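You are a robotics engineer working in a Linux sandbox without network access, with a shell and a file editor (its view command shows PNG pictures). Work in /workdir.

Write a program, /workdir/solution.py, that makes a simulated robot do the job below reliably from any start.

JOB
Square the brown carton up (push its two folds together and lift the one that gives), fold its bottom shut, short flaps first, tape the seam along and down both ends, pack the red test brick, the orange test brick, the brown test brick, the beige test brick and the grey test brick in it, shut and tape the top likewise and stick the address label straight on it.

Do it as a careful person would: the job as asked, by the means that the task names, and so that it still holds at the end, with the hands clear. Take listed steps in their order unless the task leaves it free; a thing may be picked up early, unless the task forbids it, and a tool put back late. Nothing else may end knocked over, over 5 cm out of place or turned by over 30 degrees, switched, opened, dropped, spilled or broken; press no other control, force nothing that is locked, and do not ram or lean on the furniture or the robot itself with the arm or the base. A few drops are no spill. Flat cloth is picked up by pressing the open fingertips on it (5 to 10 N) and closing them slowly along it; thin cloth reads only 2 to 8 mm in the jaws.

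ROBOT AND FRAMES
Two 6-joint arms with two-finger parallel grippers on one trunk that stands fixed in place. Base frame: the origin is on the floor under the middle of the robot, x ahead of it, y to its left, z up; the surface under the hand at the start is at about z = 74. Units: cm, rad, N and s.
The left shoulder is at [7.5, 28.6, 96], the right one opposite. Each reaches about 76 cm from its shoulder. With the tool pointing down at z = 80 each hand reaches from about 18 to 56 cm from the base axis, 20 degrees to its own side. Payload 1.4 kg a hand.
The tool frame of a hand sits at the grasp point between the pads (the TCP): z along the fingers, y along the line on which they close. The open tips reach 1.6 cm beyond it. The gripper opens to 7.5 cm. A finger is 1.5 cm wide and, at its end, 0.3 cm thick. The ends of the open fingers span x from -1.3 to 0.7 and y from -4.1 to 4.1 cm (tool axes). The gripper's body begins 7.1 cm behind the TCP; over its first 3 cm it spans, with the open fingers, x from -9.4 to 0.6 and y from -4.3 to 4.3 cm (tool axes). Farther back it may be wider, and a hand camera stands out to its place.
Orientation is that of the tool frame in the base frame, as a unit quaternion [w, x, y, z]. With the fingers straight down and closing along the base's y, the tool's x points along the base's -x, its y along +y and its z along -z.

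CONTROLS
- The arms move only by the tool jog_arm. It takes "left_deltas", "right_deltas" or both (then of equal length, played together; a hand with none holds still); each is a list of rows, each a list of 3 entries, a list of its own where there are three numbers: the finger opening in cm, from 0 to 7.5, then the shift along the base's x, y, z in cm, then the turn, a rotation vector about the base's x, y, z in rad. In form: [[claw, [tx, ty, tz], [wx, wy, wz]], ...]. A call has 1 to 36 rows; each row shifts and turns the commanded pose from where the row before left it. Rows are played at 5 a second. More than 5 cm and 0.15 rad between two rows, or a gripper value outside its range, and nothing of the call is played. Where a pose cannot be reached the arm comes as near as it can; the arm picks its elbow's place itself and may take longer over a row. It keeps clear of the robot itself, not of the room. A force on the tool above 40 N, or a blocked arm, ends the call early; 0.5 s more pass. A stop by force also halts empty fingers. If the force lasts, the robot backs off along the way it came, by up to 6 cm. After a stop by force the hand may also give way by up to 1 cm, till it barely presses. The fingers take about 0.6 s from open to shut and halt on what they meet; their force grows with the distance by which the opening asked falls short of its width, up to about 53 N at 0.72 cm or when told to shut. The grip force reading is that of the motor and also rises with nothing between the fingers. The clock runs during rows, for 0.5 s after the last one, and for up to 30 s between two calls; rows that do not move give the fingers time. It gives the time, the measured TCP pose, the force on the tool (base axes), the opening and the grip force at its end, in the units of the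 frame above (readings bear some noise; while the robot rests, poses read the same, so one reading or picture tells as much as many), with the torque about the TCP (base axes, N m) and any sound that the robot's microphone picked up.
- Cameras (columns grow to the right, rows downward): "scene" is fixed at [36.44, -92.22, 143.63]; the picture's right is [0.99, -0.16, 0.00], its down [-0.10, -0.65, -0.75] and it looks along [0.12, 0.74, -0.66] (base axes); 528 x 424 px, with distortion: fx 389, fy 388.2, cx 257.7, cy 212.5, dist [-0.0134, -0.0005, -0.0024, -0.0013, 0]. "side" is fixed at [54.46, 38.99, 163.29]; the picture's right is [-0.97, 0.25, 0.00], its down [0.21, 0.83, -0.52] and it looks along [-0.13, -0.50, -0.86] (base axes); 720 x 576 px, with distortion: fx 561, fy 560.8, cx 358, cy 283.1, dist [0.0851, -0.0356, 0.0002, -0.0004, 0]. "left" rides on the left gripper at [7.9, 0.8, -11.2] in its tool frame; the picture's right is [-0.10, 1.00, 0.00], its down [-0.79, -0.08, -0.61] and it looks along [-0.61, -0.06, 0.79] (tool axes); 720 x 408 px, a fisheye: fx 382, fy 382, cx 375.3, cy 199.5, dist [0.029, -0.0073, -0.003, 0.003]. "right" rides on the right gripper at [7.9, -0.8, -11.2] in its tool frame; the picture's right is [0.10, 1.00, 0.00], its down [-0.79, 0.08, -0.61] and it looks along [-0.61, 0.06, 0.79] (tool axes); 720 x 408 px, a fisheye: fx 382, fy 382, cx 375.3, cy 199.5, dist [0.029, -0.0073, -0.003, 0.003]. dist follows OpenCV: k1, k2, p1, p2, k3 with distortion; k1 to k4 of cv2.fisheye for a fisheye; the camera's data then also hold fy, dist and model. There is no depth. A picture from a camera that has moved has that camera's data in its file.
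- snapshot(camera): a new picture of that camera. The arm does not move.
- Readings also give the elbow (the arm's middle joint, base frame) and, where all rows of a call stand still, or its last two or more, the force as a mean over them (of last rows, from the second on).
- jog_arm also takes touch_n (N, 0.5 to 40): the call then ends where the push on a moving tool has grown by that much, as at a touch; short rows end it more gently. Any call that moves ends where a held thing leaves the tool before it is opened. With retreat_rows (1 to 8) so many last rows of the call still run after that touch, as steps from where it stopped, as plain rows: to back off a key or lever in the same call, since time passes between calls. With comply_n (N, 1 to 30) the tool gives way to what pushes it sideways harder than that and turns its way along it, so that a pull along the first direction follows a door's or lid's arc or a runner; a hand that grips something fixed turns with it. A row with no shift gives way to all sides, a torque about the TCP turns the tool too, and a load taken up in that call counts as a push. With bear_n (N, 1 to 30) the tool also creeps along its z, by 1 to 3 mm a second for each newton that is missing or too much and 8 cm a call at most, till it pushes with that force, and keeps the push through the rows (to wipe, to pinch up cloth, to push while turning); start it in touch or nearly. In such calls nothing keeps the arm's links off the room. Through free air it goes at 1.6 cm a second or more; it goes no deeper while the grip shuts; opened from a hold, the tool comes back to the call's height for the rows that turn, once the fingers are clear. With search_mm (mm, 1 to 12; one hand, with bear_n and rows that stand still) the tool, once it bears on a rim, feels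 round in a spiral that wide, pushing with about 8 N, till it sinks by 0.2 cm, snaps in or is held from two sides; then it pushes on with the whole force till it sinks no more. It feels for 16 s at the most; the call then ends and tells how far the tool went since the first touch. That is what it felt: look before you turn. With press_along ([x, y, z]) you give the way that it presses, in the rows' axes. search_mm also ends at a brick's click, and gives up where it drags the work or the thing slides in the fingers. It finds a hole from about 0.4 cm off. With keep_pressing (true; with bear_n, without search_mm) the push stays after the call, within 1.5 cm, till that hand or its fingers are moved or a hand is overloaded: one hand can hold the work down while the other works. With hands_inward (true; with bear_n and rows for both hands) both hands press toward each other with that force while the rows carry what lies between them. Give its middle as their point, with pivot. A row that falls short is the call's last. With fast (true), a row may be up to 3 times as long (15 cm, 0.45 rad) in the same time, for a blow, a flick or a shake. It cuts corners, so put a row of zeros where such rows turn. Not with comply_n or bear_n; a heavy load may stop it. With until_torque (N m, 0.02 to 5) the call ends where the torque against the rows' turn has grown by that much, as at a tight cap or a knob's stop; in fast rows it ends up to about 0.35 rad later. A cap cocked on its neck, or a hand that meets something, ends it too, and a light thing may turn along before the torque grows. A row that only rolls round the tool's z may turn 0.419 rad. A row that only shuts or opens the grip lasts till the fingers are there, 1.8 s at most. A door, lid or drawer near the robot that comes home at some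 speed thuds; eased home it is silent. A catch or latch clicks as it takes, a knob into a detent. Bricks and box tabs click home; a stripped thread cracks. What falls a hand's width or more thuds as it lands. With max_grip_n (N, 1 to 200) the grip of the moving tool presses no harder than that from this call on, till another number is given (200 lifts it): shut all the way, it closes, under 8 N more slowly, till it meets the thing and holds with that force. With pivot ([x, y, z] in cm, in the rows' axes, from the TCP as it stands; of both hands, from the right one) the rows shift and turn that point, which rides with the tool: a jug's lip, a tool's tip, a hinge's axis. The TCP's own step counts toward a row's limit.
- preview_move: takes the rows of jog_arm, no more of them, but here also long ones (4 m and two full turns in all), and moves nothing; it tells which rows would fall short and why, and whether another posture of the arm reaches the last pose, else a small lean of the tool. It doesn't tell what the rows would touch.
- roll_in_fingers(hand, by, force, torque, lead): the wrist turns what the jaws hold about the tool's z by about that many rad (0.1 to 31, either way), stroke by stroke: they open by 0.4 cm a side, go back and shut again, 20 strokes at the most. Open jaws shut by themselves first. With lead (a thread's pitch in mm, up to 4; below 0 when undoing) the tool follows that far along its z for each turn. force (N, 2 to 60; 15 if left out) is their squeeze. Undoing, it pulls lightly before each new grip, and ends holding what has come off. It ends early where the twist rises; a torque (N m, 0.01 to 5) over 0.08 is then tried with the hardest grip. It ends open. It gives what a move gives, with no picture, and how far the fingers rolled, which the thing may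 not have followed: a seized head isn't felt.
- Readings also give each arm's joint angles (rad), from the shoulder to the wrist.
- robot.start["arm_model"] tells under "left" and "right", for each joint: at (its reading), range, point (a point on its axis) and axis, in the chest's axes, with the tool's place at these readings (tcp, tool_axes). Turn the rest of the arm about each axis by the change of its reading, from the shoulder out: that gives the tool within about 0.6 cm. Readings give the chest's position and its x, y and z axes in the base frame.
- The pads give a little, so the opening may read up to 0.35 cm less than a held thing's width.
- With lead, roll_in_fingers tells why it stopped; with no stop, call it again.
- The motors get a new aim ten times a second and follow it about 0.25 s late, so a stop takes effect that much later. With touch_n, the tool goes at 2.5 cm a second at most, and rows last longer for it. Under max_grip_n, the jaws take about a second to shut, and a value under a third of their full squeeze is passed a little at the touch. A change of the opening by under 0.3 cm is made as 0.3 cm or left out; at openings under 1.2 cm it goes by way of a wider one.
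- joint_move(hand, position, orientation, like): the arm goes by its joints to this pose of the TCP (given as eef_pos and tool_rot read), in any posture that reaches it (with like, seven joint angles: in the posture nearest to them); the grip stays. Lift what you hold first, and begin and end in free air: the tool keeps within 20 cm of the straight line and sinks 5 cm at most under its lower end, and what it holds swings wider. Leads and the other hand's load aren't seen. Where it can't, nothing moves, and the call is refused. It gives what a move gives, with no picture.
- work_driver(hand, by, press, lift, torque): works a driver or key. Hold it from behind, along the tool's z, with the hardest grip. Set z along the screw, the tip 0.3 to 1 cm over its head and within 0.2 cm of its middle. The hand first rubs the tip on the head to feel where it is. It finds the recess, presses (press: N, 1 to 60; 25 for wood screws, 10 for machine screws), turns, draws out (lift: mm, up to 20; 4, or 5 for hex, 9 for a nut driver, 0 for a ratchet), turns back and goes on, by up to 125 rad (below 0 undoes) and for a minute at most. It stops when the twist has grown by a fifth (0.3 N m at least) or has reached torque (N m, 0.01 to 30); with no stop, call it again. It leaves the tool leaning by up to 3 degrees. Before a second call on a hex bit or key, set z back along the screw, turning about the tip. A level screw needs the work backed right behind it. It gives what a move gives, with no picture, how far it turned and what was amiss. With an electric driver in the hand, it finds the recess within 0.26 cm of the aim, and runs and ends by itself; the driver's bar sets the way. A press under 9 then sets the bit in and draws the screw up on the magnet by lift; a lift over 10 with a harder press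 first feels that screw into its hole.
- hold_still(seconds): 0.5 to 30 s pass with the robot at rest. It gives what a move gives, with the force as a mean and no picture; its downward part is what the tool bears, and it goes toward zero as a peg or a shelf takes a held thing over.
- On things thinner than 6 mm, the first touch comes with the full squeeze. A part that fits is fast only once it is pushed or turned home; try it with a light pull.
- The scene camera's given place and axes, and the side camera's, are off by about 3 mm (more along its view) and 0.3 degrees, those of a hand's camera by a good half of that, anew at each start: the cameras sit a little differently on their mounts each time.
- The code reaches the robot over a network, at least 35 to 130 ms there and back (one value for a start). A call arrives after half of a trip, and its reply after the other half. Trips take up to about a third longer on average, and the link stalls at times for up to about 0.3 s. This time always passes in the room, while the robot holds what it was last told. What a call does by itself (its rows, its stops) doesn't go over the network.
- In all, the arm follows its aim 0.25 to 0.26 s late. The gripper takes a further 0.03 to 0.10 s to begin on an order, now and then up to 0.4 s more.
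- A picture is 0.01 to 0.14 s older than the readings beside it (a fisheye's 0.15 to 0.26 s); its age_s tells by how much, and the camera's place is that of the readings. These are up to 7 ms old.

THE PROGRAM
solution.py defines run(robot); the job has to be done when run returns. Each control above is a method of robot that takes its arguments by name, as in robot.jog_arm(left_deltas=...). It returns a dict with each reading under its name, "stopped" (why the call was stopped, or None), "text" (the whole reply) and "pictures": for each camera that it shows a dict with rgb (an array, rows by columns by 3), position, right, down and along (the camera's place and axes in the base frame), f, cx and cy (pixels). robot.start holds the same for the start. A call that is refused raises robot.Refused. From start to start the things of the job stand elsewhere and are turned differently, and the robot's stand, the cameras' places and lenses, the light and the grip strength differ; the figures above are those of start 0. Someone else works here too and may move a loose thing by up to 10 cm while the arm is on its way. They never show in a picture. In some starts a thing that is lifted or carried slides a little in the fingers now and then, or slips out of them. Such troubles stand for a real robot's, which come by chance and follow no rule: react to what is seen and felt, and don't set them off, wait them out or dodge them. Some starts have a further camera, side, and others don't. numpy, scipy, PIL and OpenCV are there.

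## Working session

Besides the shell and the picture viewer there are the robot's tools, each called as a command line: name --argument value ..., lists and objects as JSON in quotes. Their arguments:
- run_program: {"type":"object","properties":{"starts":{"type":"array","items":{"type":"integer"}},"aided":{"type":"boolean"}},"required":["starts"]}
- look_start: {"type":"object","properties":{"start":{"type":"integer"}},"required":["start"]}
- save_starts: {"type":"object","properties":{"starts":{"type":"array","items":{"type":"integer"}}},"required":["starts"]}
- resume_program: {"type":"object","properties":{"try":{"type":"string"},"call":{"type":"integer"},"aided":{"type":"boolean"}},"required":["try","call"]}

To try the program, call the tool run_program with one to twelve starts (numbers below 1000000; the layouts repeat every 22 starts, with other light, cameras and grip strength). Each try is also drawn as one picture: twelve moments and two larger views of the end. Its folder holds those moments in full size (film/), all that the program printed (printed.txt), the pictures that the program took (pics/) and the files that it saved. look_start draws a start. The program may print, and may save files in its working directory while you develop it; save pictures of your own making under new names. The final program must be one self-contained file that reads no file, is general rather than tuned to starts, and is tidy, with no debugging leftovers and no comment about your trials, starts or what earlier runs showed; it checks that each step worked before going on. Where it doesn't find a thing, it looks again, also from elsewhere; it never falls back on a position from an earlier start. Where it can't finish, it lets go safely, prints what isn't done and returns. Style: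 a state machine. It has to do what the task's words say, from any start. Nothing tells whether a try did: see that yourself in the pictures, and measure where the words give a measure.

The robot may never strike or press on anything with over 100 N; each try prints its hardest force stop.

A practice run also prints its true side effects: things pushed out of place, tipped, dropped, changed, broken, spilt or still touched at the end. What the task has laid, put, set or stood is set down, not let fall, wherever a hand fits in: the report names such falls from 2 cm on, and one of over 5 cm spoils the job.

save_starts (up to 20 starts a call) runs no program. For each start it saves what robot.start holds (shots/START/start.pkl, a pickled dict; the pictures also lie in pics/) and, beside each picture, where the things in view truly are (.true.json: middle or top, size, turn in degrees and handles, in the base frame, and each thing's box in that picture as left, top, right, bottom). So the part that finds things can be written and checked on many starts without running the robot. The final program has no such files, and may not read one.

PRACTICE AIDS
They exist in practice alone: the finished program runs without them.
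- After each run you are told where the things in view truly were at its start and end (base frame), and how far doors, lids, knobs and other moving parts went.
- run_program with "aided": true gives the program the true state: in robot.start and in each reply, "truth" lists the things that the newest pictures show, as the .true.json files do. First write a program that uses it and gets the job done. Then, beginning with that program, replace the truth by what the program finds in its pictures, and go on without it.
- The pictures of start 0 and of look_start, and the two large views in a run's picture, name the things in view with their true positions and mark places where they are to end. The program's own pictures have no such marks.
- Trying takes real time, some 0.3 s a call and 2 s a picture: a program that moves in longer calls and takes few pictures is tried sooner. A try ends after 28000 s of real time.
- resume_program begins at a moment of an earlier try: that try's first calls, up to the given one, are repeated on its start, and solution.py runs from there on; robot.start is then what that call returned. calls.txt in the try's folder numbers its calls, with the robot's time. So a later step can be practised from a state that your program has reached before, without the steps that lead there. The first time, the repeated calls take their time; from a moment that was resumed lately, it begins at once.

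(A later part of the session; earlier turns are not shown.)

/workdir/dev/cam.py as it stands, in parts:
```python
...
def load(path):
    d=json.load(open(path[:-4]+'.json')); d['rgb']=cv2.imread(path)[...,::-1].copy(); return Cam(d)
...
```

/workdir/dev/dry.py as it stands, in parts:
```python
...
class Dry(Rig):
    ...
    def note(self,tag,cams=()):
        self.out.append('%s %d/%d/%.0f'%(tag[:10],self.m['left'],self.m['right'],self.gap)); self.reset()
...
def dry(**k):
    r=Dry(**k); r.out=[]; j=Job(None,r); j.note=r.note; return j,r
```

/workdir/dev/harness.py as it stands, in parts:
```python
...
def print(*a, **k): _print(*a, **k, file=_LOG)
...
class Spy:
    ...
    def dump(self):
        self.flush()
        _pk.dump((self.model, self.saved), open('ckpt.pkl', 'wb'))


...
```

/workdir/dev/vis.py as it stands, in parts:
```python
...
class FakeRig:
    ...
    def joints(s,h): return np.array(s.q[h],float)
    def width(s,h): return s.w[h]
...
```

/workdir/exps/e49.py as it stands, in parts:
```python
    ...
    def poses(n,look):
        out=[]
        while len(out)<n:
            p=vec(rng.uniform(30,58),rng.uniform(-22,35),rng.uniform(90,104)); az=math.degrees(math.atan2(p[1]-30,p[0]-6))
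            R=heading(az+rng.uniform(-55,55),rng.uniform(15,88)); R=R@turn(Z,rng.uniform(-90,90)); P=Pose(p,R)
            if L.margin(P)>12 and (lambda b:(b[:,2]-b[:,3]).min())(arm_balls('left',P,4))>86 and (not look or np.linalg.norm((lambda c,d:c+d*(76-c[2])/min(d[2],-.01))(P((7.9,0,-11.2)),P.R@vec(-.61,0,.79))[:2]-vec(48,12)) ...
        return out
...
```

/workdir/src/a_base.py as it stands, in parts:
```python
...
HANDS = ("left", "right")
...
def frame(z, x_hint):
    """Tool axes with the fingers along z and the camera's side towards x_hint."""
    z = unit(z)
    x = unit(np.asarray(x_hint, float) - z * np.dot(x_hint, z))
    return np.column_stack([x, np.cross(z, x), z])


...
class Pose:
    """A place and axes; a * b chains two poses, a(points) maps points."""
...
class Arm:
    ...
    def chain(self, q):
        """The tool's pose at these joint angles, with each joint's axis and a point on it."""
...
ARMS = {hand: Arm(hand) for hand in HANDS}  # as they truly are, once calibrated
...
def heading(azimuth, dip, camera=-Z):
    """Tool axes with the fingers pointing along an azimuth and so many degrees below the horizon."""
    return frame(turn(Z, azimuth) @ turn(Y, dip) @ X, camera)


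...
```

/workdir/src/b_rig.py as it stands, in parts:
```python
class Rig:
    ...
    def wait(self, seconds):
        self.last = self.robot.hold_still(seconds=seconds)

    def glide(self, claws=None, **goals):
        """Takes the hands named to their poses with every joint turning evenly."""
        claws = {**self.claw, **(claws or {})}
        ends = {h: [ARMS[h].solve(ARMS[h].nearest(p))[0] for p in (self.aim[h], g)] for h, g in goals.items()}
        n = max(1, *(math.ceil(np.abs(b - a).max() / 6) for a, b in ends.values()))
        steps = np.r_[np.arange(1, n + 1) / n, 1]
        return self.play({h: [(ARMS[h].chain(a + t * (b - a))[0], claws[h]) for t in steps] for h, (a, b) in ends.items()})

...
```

```bash
cd /workdir; cat dev/vis.py dev/dry.py dev/o dev/lib.py dev/layouts.py; cat exps/e12.py exps/e38.py
```

```text
exec(open('/workdir/dev/layouts.py').read())
import time
class FakeRig:
    def __init__(s,q,w): s.q,s.w=q,w
    def joints(s,h): return np.array(s.q[h],float)
    def width(s,h): return s.w[h]
    def pose(s,h): return ARMS[h].chain(s.joints(h)+ARMS[h].offsets)[0]
class FakeRobot:
    start={'pictures':{'scene':0,'side':0,'left':0,'right':0}}
def picture(path):
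    d=json.load(open(path[:-4]+'.json')); d['rgb']=cv2.imread(path)[...,::-1].copy(); return d
def start_eyes(s):
    st=pickle.load(open(f'/workdir/shots/{s}/start.pkl','rb')); rig=FakeRig({h:np.degrees(np.delete(st[h+'_joint angles'],2)) for h in HANDS},{h:7.5 for h in HANDS})
    for a in ARMS.values(): a.calibrate(np.zeros(9))
    e=Eyes(FakeRobot,rig); return e,{n:e.develop(n,st['pictures'][n]) for n in st['pictures']}
def overlay(shot,things,zoom=1,box=None,mask=True):
    im=shot.picture['rgb'][...,::-1].copy()
    if mask: im[shot.free<.5]=im[shot.free<.5]//2+np.uint8([60,0,60])
    x0,y0=0,0
    if box: x0,y0,x1,y1=box; im=im[y0:y1,x0:x1]
    im=cv2.resize(im,None,fx=zoom,fy=zoom,interpolation=cv2.INTER_CUBIC)
    allp=[t.parts() if hasattr(t,'parts') else t for t in things if t is not None]
    for i,parts in enumerate(allp):
        f=shot.edges(parts,[p for k,v in enumerate(allp) if k!=i for p in v],.3)
        if f is None: continue
        owner,local,n,off,w=f; P=np.array([parts[o][0](l) for o,l in zip(owner,local)]); u=shot.project(P)
        for a,o,ww,sc in zip(u,off,w,shot.scale(P)):
            good=ww>.3 and abs(o)<2.2*math.hypot(.6,.1*sc)
            cv2.circle(im,(int((a[0]-x0+.5)*zoom),int((a[1]-y0+.5)*zoom)),1,(0,255,0) if good else (0,0,255),-1)
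    return im
def sheet(ims,cols,path='/workdir/tmp/s.png'):
    h=max(i.shape[0] for i in ims); w=max(i.shape[1] for i in ims); ims=[cv2.copyMakeBorder(i,0,h-i.shape[0],0,w-i.shape[1],0) for i in ims]
    while len(ims)%cols: ims.append(np.zeros_like(ims[0]))
    cv2.imwrite(path,np.vstack([np.hstack(ims[i:i+cols]) for i in range(0,len(ims),cols)]))
def tube_shape(n): return carton(level((n[0],n[1],TABLE),n[2])*LYING,SPREAD,SPREAD,2)
def brick_shape(c): return lambda n: brick(level((n[0],n[1],TABLE+1.6),n[2]),c)
def gun_shape(n): return [(gun_lying(*n),p) for p in GUN]
def label_shape(n): return [(level((n[0],n[1],TABLE+LABEL_HEIGHT),n[2]),LABEL)]
def true_flat(s):
    m,u=flat(s); c=m+8.5*u; return vec(c[0],c[1],math.degrees(math.atan2(u[1],u[0]))-90)
def true_things(s,e,shots):
    """Things at their true places; brick colours from the pictures."""
    tr=things(s); out=[Thing(tube_shape,true_flat(s))]
    for t in tr['bricks']:
        c=max(BRICK_COLOURS,key=lambda c:sum(sh.agreement(sh.probes(brick_shape(c)((*t['centre'][:2],t['yaw']))[:1],.8),np.zeros((1,3)))[0] for sh in shots))
        out.append(Thing(brick_shape(c),(*t['centre'][:2],t['yaw'])))
    return out
exec(open('/workdir/dev/lib.py').read())
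def bdist(a,b): return (np.linalg.norm(a[:,None,:3]-b[None,:,:3],axis=2)-a[:,None,3]-b[None,:,3]).min()
class Dry(Rig):
    """Plays paths on paper: least joint margin and hand-hand gap per note."""
    def __init__(self,left=None,right=None):
        self.aim={'left':left or Pose((40,22,102),heading(-60,30)),'right':right or Pose((33,-48,103),heading(0,45))}; self.claw={h:0 for h in HANDS}; self.reset(); self.last={'text':'','stopped':None}; self.rows=0
    def reset(self): self.m={h:99 for h in HANDS}; self.gap=99
    def pose(self,h): return self.aim[h]
    def width(self,h): return self.claw[h]
    def wait(self,s): self.rows+=5*s
    def settle(self,**k): pass
    def play(self,paths,**o):
        n=max(len(p) for p in paths.values()); paths=self.even({h:list(p)+[p[-1]]*(n-len(p)) for h,p in paths.items()}); n=max(len(p) for p in paths.values()); self.rows+=n+3
        for i in range(n):
            for h,p in paths.items(): self.aim[h],self.claw[h]=p[i]; self.m[h]=min(self.m[h],ARMS[h].margin(p[i][0]))
            if i%2==0 or i==n-1: self.gap=min(self.gap,bdist(*[arm_balls(h,self.aim[h],self.claw[h]) for h in HANDS]))
        return True
    def note(self,tag,cams=()):
        self.out.append('%s %d/%d/%.0f'%(tag[:10],self.m['left'],self.m['right'],self.gap)); self.reset()
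    out=[]
def dry(**k):
    r=Dry(**k); r.out=[]; j=Job(None,r); j.note=r.note; return j,r
#!/bin/bash
# print the latest log, trimmed
cd /workdir; cat $(dev/l)/log.txt | sed -E 's/stops so far: [0-9]+, the hardest at [0-9]+ N( .. )?//' | grep -v '^#[0-9]* t[0-9]* \(jog\|hol\) .* $' | cut -c1-${1:-220}
import sys,pickle,glob,json
sys.path.insert(0,'/workdir/dev')
for _f in sorted(glob.glob('/workdir/src/*.py')): exec(open(_f).read())
np.set_printoptions(precision=2, suppress=True, linewidth=200)
def scatter(x,y,c=None,title='',size=(300,400)):
    H,W=size; im=np.full((H,W,3),255,np.uint8); x=np.array(x); y=np.array(y)
    x0,x1,y0,y1=min(x.min(),0),max(x.max(),0),min(y.min(),0),max(y.max(),0)
    f=lambda a,b:(int(15+(a-x0)/(x1-x0+1e-9)*(W-30)),int(H-15-(b-y0)/(y1-y0+1e-9)*(H-40)))
    cv2.line(im,f(x0,0),f(x1,0),(180,180,180)); cv2.line(im,f(0,y0),f(0,y1),(180,180,180))
    for i in range(len(x)): cv2.circle(im,f(x[i],y[i]),2,(0,0,220) if c is not None and c[i] else (200,0,0),-1)
    cv2.putText(im,'%s x %.1f..%.1f y %.1f..%.1f'%(title,x0,x1,y0,y1),(4,14),0,.45,(0,0,0)); cv2.rectangle(im,(0,0),(W-1,H-1),(0,0,0)); return im
exec(open('/workdir/dev/lib.py').read())
from cam import *
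def things(s):
    out={}; br={}
    for f in glob.glob(f'/workdir/shots/{s}/pics/*.true.json'):
        for t in json.load(open(f))['things']:
            if t['name']=='test brick': br[tuple(t['centre'])]=t
            else: out[t['name']]=t
    out['bricks']=list(br.values()); return out
def rect(c,yaw,l,w):
    R=turn(Z,yaw)[:2,:2]; return np.array(c[:2])+np.array([[l,w],[l,-w],[-l,-w],[-l,w]])/2@R.T
def flat(s):
    """centre of the flat carton's footprint, u"""
    t=things(s)
    if 'brown carton' in t: c=t['brown carton']; u=-(turn(Z,c['yaw'])@X); return vec(*c['centre'][:2],74)-8.5*u,u
    k=vec(*t['brown carton back wall']['centre']); l=vec(*t['brown carton left wall']['centre']); u=unit((l-k)*[1,1,0]); return vec(*k[:2],74)+8.5*u,u
def experiment(spy, rig):
    t=T(spy,'brown carton')[0]; u=-(turn(Z,t['yaw'])@X); v=np.cross(u,Z); c=vec(*t['centre'][:2],74.35)
    A=c+12*u; C=c-12*u
    L,Rr=ARMS['left'],ARMS['right']
    RR=frame(0.25*u+0.3*v-Z,-v); RR=frame(RR[:,2],np.cross(unit(u+0.25*Z),RR[:,2]))
    print(RR)
    def left(p,f,tilt=.45): return L.lean(tip(frame(-tilt*u+0.2*v-Z,-v),p),f)
    def hook(p,f):
        P=tip(RR,p+3.75*RR[:,1]); return Rr.lean(P,f,p)
    def B(th,s=0): return C-s*u+17*(-math.cos(math.radians(th))*u+math.sin(math.radians(th))*Z)-1.2*Z
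    a=A-.35*Z; b=B(0)+.85*Z; O=np.zeros(3)
    rig.move(left=[left(a+2*u+16*Z,O),left(a+1.5*u+2*Z,O)],right=[hook(b-2*u+16*Z,O),hook(b-2*u+2*Z,O)],claws={'left':0,'right':7.5})
    rig.move(left=left(a+1.5*u,-6*Z),right=hook(b-2*u,-6*Z),speed=.7,rest=2)
    report(spy,'down',['side','right'])
    rig.move(left=left(a,-5*Z-6*u),right=hook(b,-3*Z+6*u),speed=.7,rest=2)
    rig.move(left=left(a,-6*Z-14*u),right=hook(b,-1*Z+14*u),speed=.7,rest=2); report(spy,'14N')
    rig.move(left=left(a,-7*Z-24*u),right=hook(b+1.5*Z,2*Z+24*u),speed=.7,rest=2); report(spy,'24N')
    for th,f in ((12,24),(20,18),(30,10),(45,7),(60,6),(70,6)):
        rig.move(left=left(a,-6*Z-f*u),right=hook(B(th),f*u+2*Z*(th<40)),speed=1,rest=2); report(spy,'th %d'%th)
    report(spy,'open',['side'])
    rig.move(left=[left(a-s*u,-3*Z-7*u,.45+s*.05) for s in (5,10,15)],right=[hook(B(70,s),4*u) for s in (5,10,15)],speed=1,rest=2); report(spy,'shifted',['side'])
    for th,dn in ((80,6),(95,10)):
        rig.move(left=left(a-15*u,-3*Z-5*u,1.2),right=hook(B(th,15),4*u-dn*Z),speed=1,rest=2); report(spy,'th %d'%th)
    rig.move(left=[left(a-12*u+1*Z,O,1.2),left(a-2*u+14*Z,O,1.2),left(a+10*u+22*Z,O,.6)]); report(spy,'left away',['side'])
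    for th,dn in ((110,8),(125,7),(140,6),(150,6),(156,6)):
        rig.move(right=hook(B(th,15),2*u-dn*Z),speed=1,rest=2); report(spy,'th %d'%th)
    report(spy,'over',['side'])
    for th in (140,120,105,90,80):
        rig.move(right=hook(B(th,15),O),speed=1,rest=2); report(spy,'back %d'%th)
    rig.move(right=hook(B(80,15)-2*u+5*Z,O)); report(spy,'free',['side'])
    rig.move(right=rig.aim['right'],rest=30); report(spy,'6s later')
def experiment(spy, rig):
    spy.verbose=False
    B=Pose(*spy.extra['B']); R=ARMS['right']; L=ARMS['left']
    S=gun_lying((37,-66),50)
    rig.move(left=[rig.aim['left'].shifted(5*Z),Pose((36,5,102),aim(-60,30,-Z))])
    rig.move(right=[rig.aim['right'].shifted(-6*Y),(S*B).shifted([0,0,14])],spin=5)
    rig.move(right=(S*B).shifted([0,0,3]),speed=2); rig.move(right=(S*B).shifted([0,0,.3]),speed=.7,rest=2)
    rig.grip('right',5.5); rig.move(right=rig.aim['right'].shifted(16*Z))
    seen=report(spy,'gun down',['scene','side']); t=seen['brown carton inside']
    box=Pose((*t['top'][:2],74),turn(Z,wrap(t['yaw']+90,180))); print(box.p,t['yaw'])
    def both(v,z,f,off=0,el=30):
        return dict(left=L.lean(box*tip(aim(-65,25,-Z),(v,12.5+off,z)),box.R@vec(0,-f,.6*(f>0))),right=R.lean(box*tip(aim(32,el,-Z),(v,-12.9-off,z)),box.R@vec(0,f,.6*(f>0))))
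    def arc(th,pull,f=8,low=.7):
        a=math.radians(34.6+th); r=18.65-low*math.sin(math.radians(2*min(th,90)))
        return both(8.85-pull-r*math.cos(a),r*math.sin(a),f,el=np.interp(th,[0,90],[28,50]))
    b=both(-6.5,10.6,0,3); print({h:round(ARMS[h].margin(b[h],arc(45,6)[h],arc(90,6)[h])) for h in HANDS})
    rig.move(**{h:[p.shifted(12*Z),p] for h,p in b.items()},claws={'left':0,'right':0}); report(spy,'ready',['scene'])
    rig.move(**both(-6.5,10.6,0),speed=.7); rig.move(**both(-6.5,10.6,8),speed=.7,rest=2); report(spy,'squeezed',['scene'])
    for th,pull in ((10,3),(22,6),(35,6),(50,6),(65,6),(80,6),(90,6)):
        rig.move(**arc(th,pull),speed=1,rest=2); report(spy,'th %d'%th,['scene'] if th in (35,65,90) else [])
    rig.move(**arc(90,6,f=0),speed=.7); 
    rig.move(left=rig.aim['left'].shifted(5*Y+3*Z),right=rig.aim['right'].shifted(-5*Y+3*Z),speed=1.5); seen=report(spy,'lying',['scene','side']); print(seen['brown carton inside'])
```

View /workdir/start0/pics/000_scene.png

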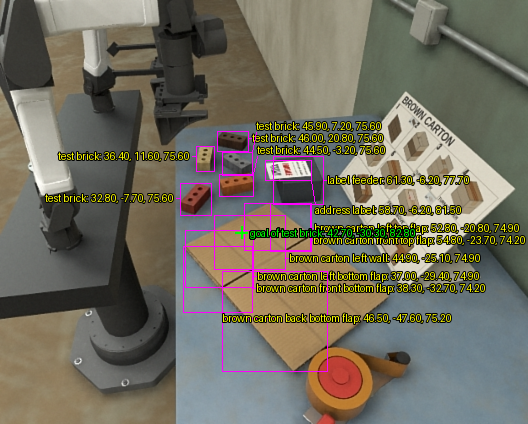

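View /workdir/start0/pics/000_side.png

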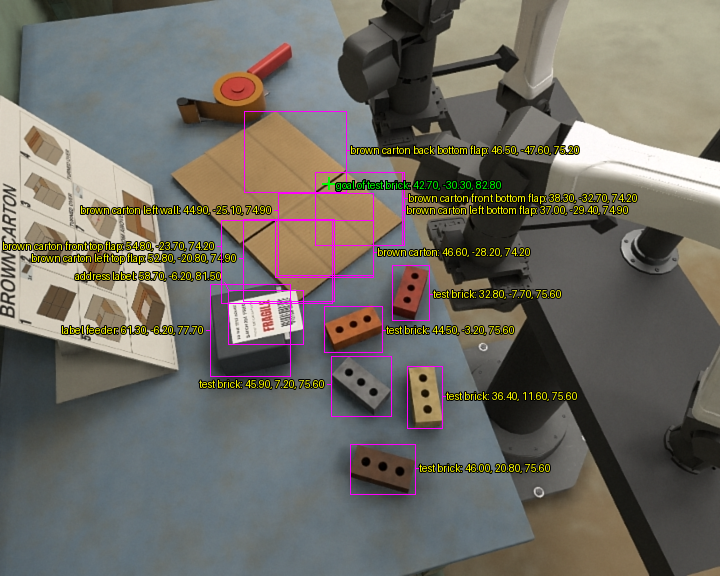

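```bash
cd /workdir && cat > tmp/poses.py <<'E'
SURVEY = (
    (Pose((33, 24, 100), heading(-5, 72)), Pose((33, -52, 100), heading(-15, 75))),
    (Pose((42, 28, 98), frame((0.2, -0.2, -1), Y)), Pose((44, -28, 98), frame((0.25, 0, -1), Y))),
    (Pose((42, 6, 98), frame((0.3, 0, -1), (-0.5, -1, 0))), Pose((38, -44, 97), heading(55, 62))),
    (Pose((40, 10, 97), heading(-72, 52)), Pose((28, -36, 97), heading(10, 52))),
)
E
cat > tmp/t1.py <<'E'
exec(open('/workdir/dev/dry.py').read()); exec(open('/workdir/tmp/poses.py').read())
for s in range(22):
    st=pickle.load(open(f'/workdir/shots/{s}/start.pkl','rb'))
    P={h:ARMS[h].chain(np.degrees(np.delete(st[h+'_joint angles'],2)))[0] for h in HANDS}
    j,r=dry(**P); r.claw={h:7.5 for h in HANDS}
    for k,(l,rr) in enumerate(SURVEY):
        r.glide(left=l,right=rr); r.note(str(k))
    print(s,r.out,r.rows, [k for k in st['pictures']])
E
python3 tmp/t1.py; cat dev/l; ls runs | tail -5; ls runs/051_start2 runs/051_start2/pics | head -30
```

```text
0 ['0 8/4/15', '1 24/19/38', '2 23/15/33', '3 24/16/33'] 102 ['scene', 'right', 'left', 'side']
1 ['0 15/16/19', '1 24/19/38', '2 23/15/33', '3 24/16/33'] 113 ['scene', 'right', 'left', 'side']
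2 ['0 11/15/18', '1 24/19/38', '2 23/15/33', '3 24/16/33'] 101 ['scene', 'right', 'left', 'side']
3 ['0 15/4/24', '1 24/19/38', '2 23/15/33', '3 24/16/33'] 100 ['scene', 'right', 'left', 'side']
4 ['0 18/11/21', '1 24/19/38', '2 23/15/33', '3 24/16/33'] 109 ['scene', 'right', 'left', 'side']
5 ['0 18/15/49', '1 24/19/38', '2 23/15/33', '3 24/16/33'] 105 ['scene', 'right', 'left', 'side']
6 ['0 18/6/44', '1 24/19/38', '2 23/15/33', '3 24/16/33'] 101 ['scene', 'right', 'left', 'side']
7 ['0 13/15/20', '1 24/19/38', '2 23/15/33', '3 24/16/33'] 103 ['scene', 'right', 'left', 'side']
8 ['0 17/5/18', '1 24/19/38', '2 23/15/33', '3 24/16/33'] 104 ['scene', 'right', 'left', 'side']
9 ['0 11/4/11', '1 24/19/38', '2 23/15/33', '3 24/16/33'] 111 ['scene', 'right', 'left', 'side']
10 ['0 9/14/17', '1 24/19/38', '2 23/15/33', '3 24/16/33'] 110 ['scene', 'right', 'left', 'side']
11 ['0 17/7/23', '1 24/19/38', '2 23/15/33', '3 24/16/33'] 104 ['scene', 'right', 'left', 'side']
12 ['0 18/16/43', '1 24/19/38', '2 23/15/33', '3 24/16/33'] 105 ['scene', 'right', 'left', 'side']
13 ['0 14/8/36', '1 24/19/38', '2 23/15/33', '3 24/16/33'] 108 ['scene', 'right', 'left', 'side']
14 ['0 4/14/24', '1 24/19/38', '2 23/15/33', '3 24/16/33'] 104 ['scene', 'right', 'left', 'side']
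15 ['0 13/13/18', '1 24/19/38', '2 23/15/33', '3 24/16/33'] 114 ['scene', 'right', 'left', 'side']
16 ['0 10/6/18', '1 24/19/38', '2 23/15/33', '3 24/16/33'] 101 ['scene', 'right', 'left', 'side']
17 ['0 5/15/35', '1 24/19/38', '2 23/15/33', '3 24/16/33'] 112 ['scene', 'right', 'left', 'side']
18 ['0 18/13/20', '1 24/19/38', '2 23/15/33', '3 24/16/33'] 114 ['scene', 'right', 'left', 'side']
19 ['0 12/16/50', '1 24/19/38', '2 23/15/33', '3 24/16/33'] 100 ['scene', 'right', 'left', 'side']
20 ['0 6/13/19', '1 24/19/38', '2 23/15/33', '3 24/16/33'] 118 ['scene', 'right', 'left', 'side']
21 ['0 18/15/18', '1 24/19/38', '2 23/15/33', '3 24/16/33'] 109 ['scene', 'right', 'left', 'side']
#!/bin/bash
# latest run dir
ls -d /workdir/runs/*/ | sort | tail -1
049_start4
050_start4
051_start2
051_start4
051_start9
runs/051_start2:
cal.pkl
calls.txt
ckpt.pkl
film
film.png
log.txt
pics
printed.txt
solution.py

runs/051_start2/pics:
000_left.json
000_left.png
000_right.json
000_right.png
000_scene.json
000_scene.png
000_side.json
000_side.png
005_left.json
005_left.png
009_left.json
009_left.png
012_left.json
012_left.png
016_left.json
016_left.png
020_left.json
020_left.png
```

```bash
cd /workdir && (cat tmp/poses.py; cat <<'E'
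def experiment(spy, rig):
    spy.verbose=False
    out=[]
    def keep(name,pic):
        p={k:v for k,v in pic.items() if k!='rgb'}; p['png']=cv2.imencode('.png',pic['rgb'])[1]
        out.append((name,p,{h:rig.joints(h) for h in HANDS},{h:rig.width(h) for h in HANDS},spy.truth))
    for n,p in spy.start['pictures'].items(): keep(n,p)
    for l,r in SURVEY:
        rig.glide(left=l,right=r); rig.wait(.5)
        for c in ('scene','left','right'): keep(c,spy.snapshot(camera=c)['pictures'][c])
    if 'side' in spy.start['pictures']: keep('side',spy.snapshot(camera='side')['pictures']['side'])
    _pk.dump(out,open('survey.pkl','wb'))
E
) | dev/x
```

```text
built e50
```

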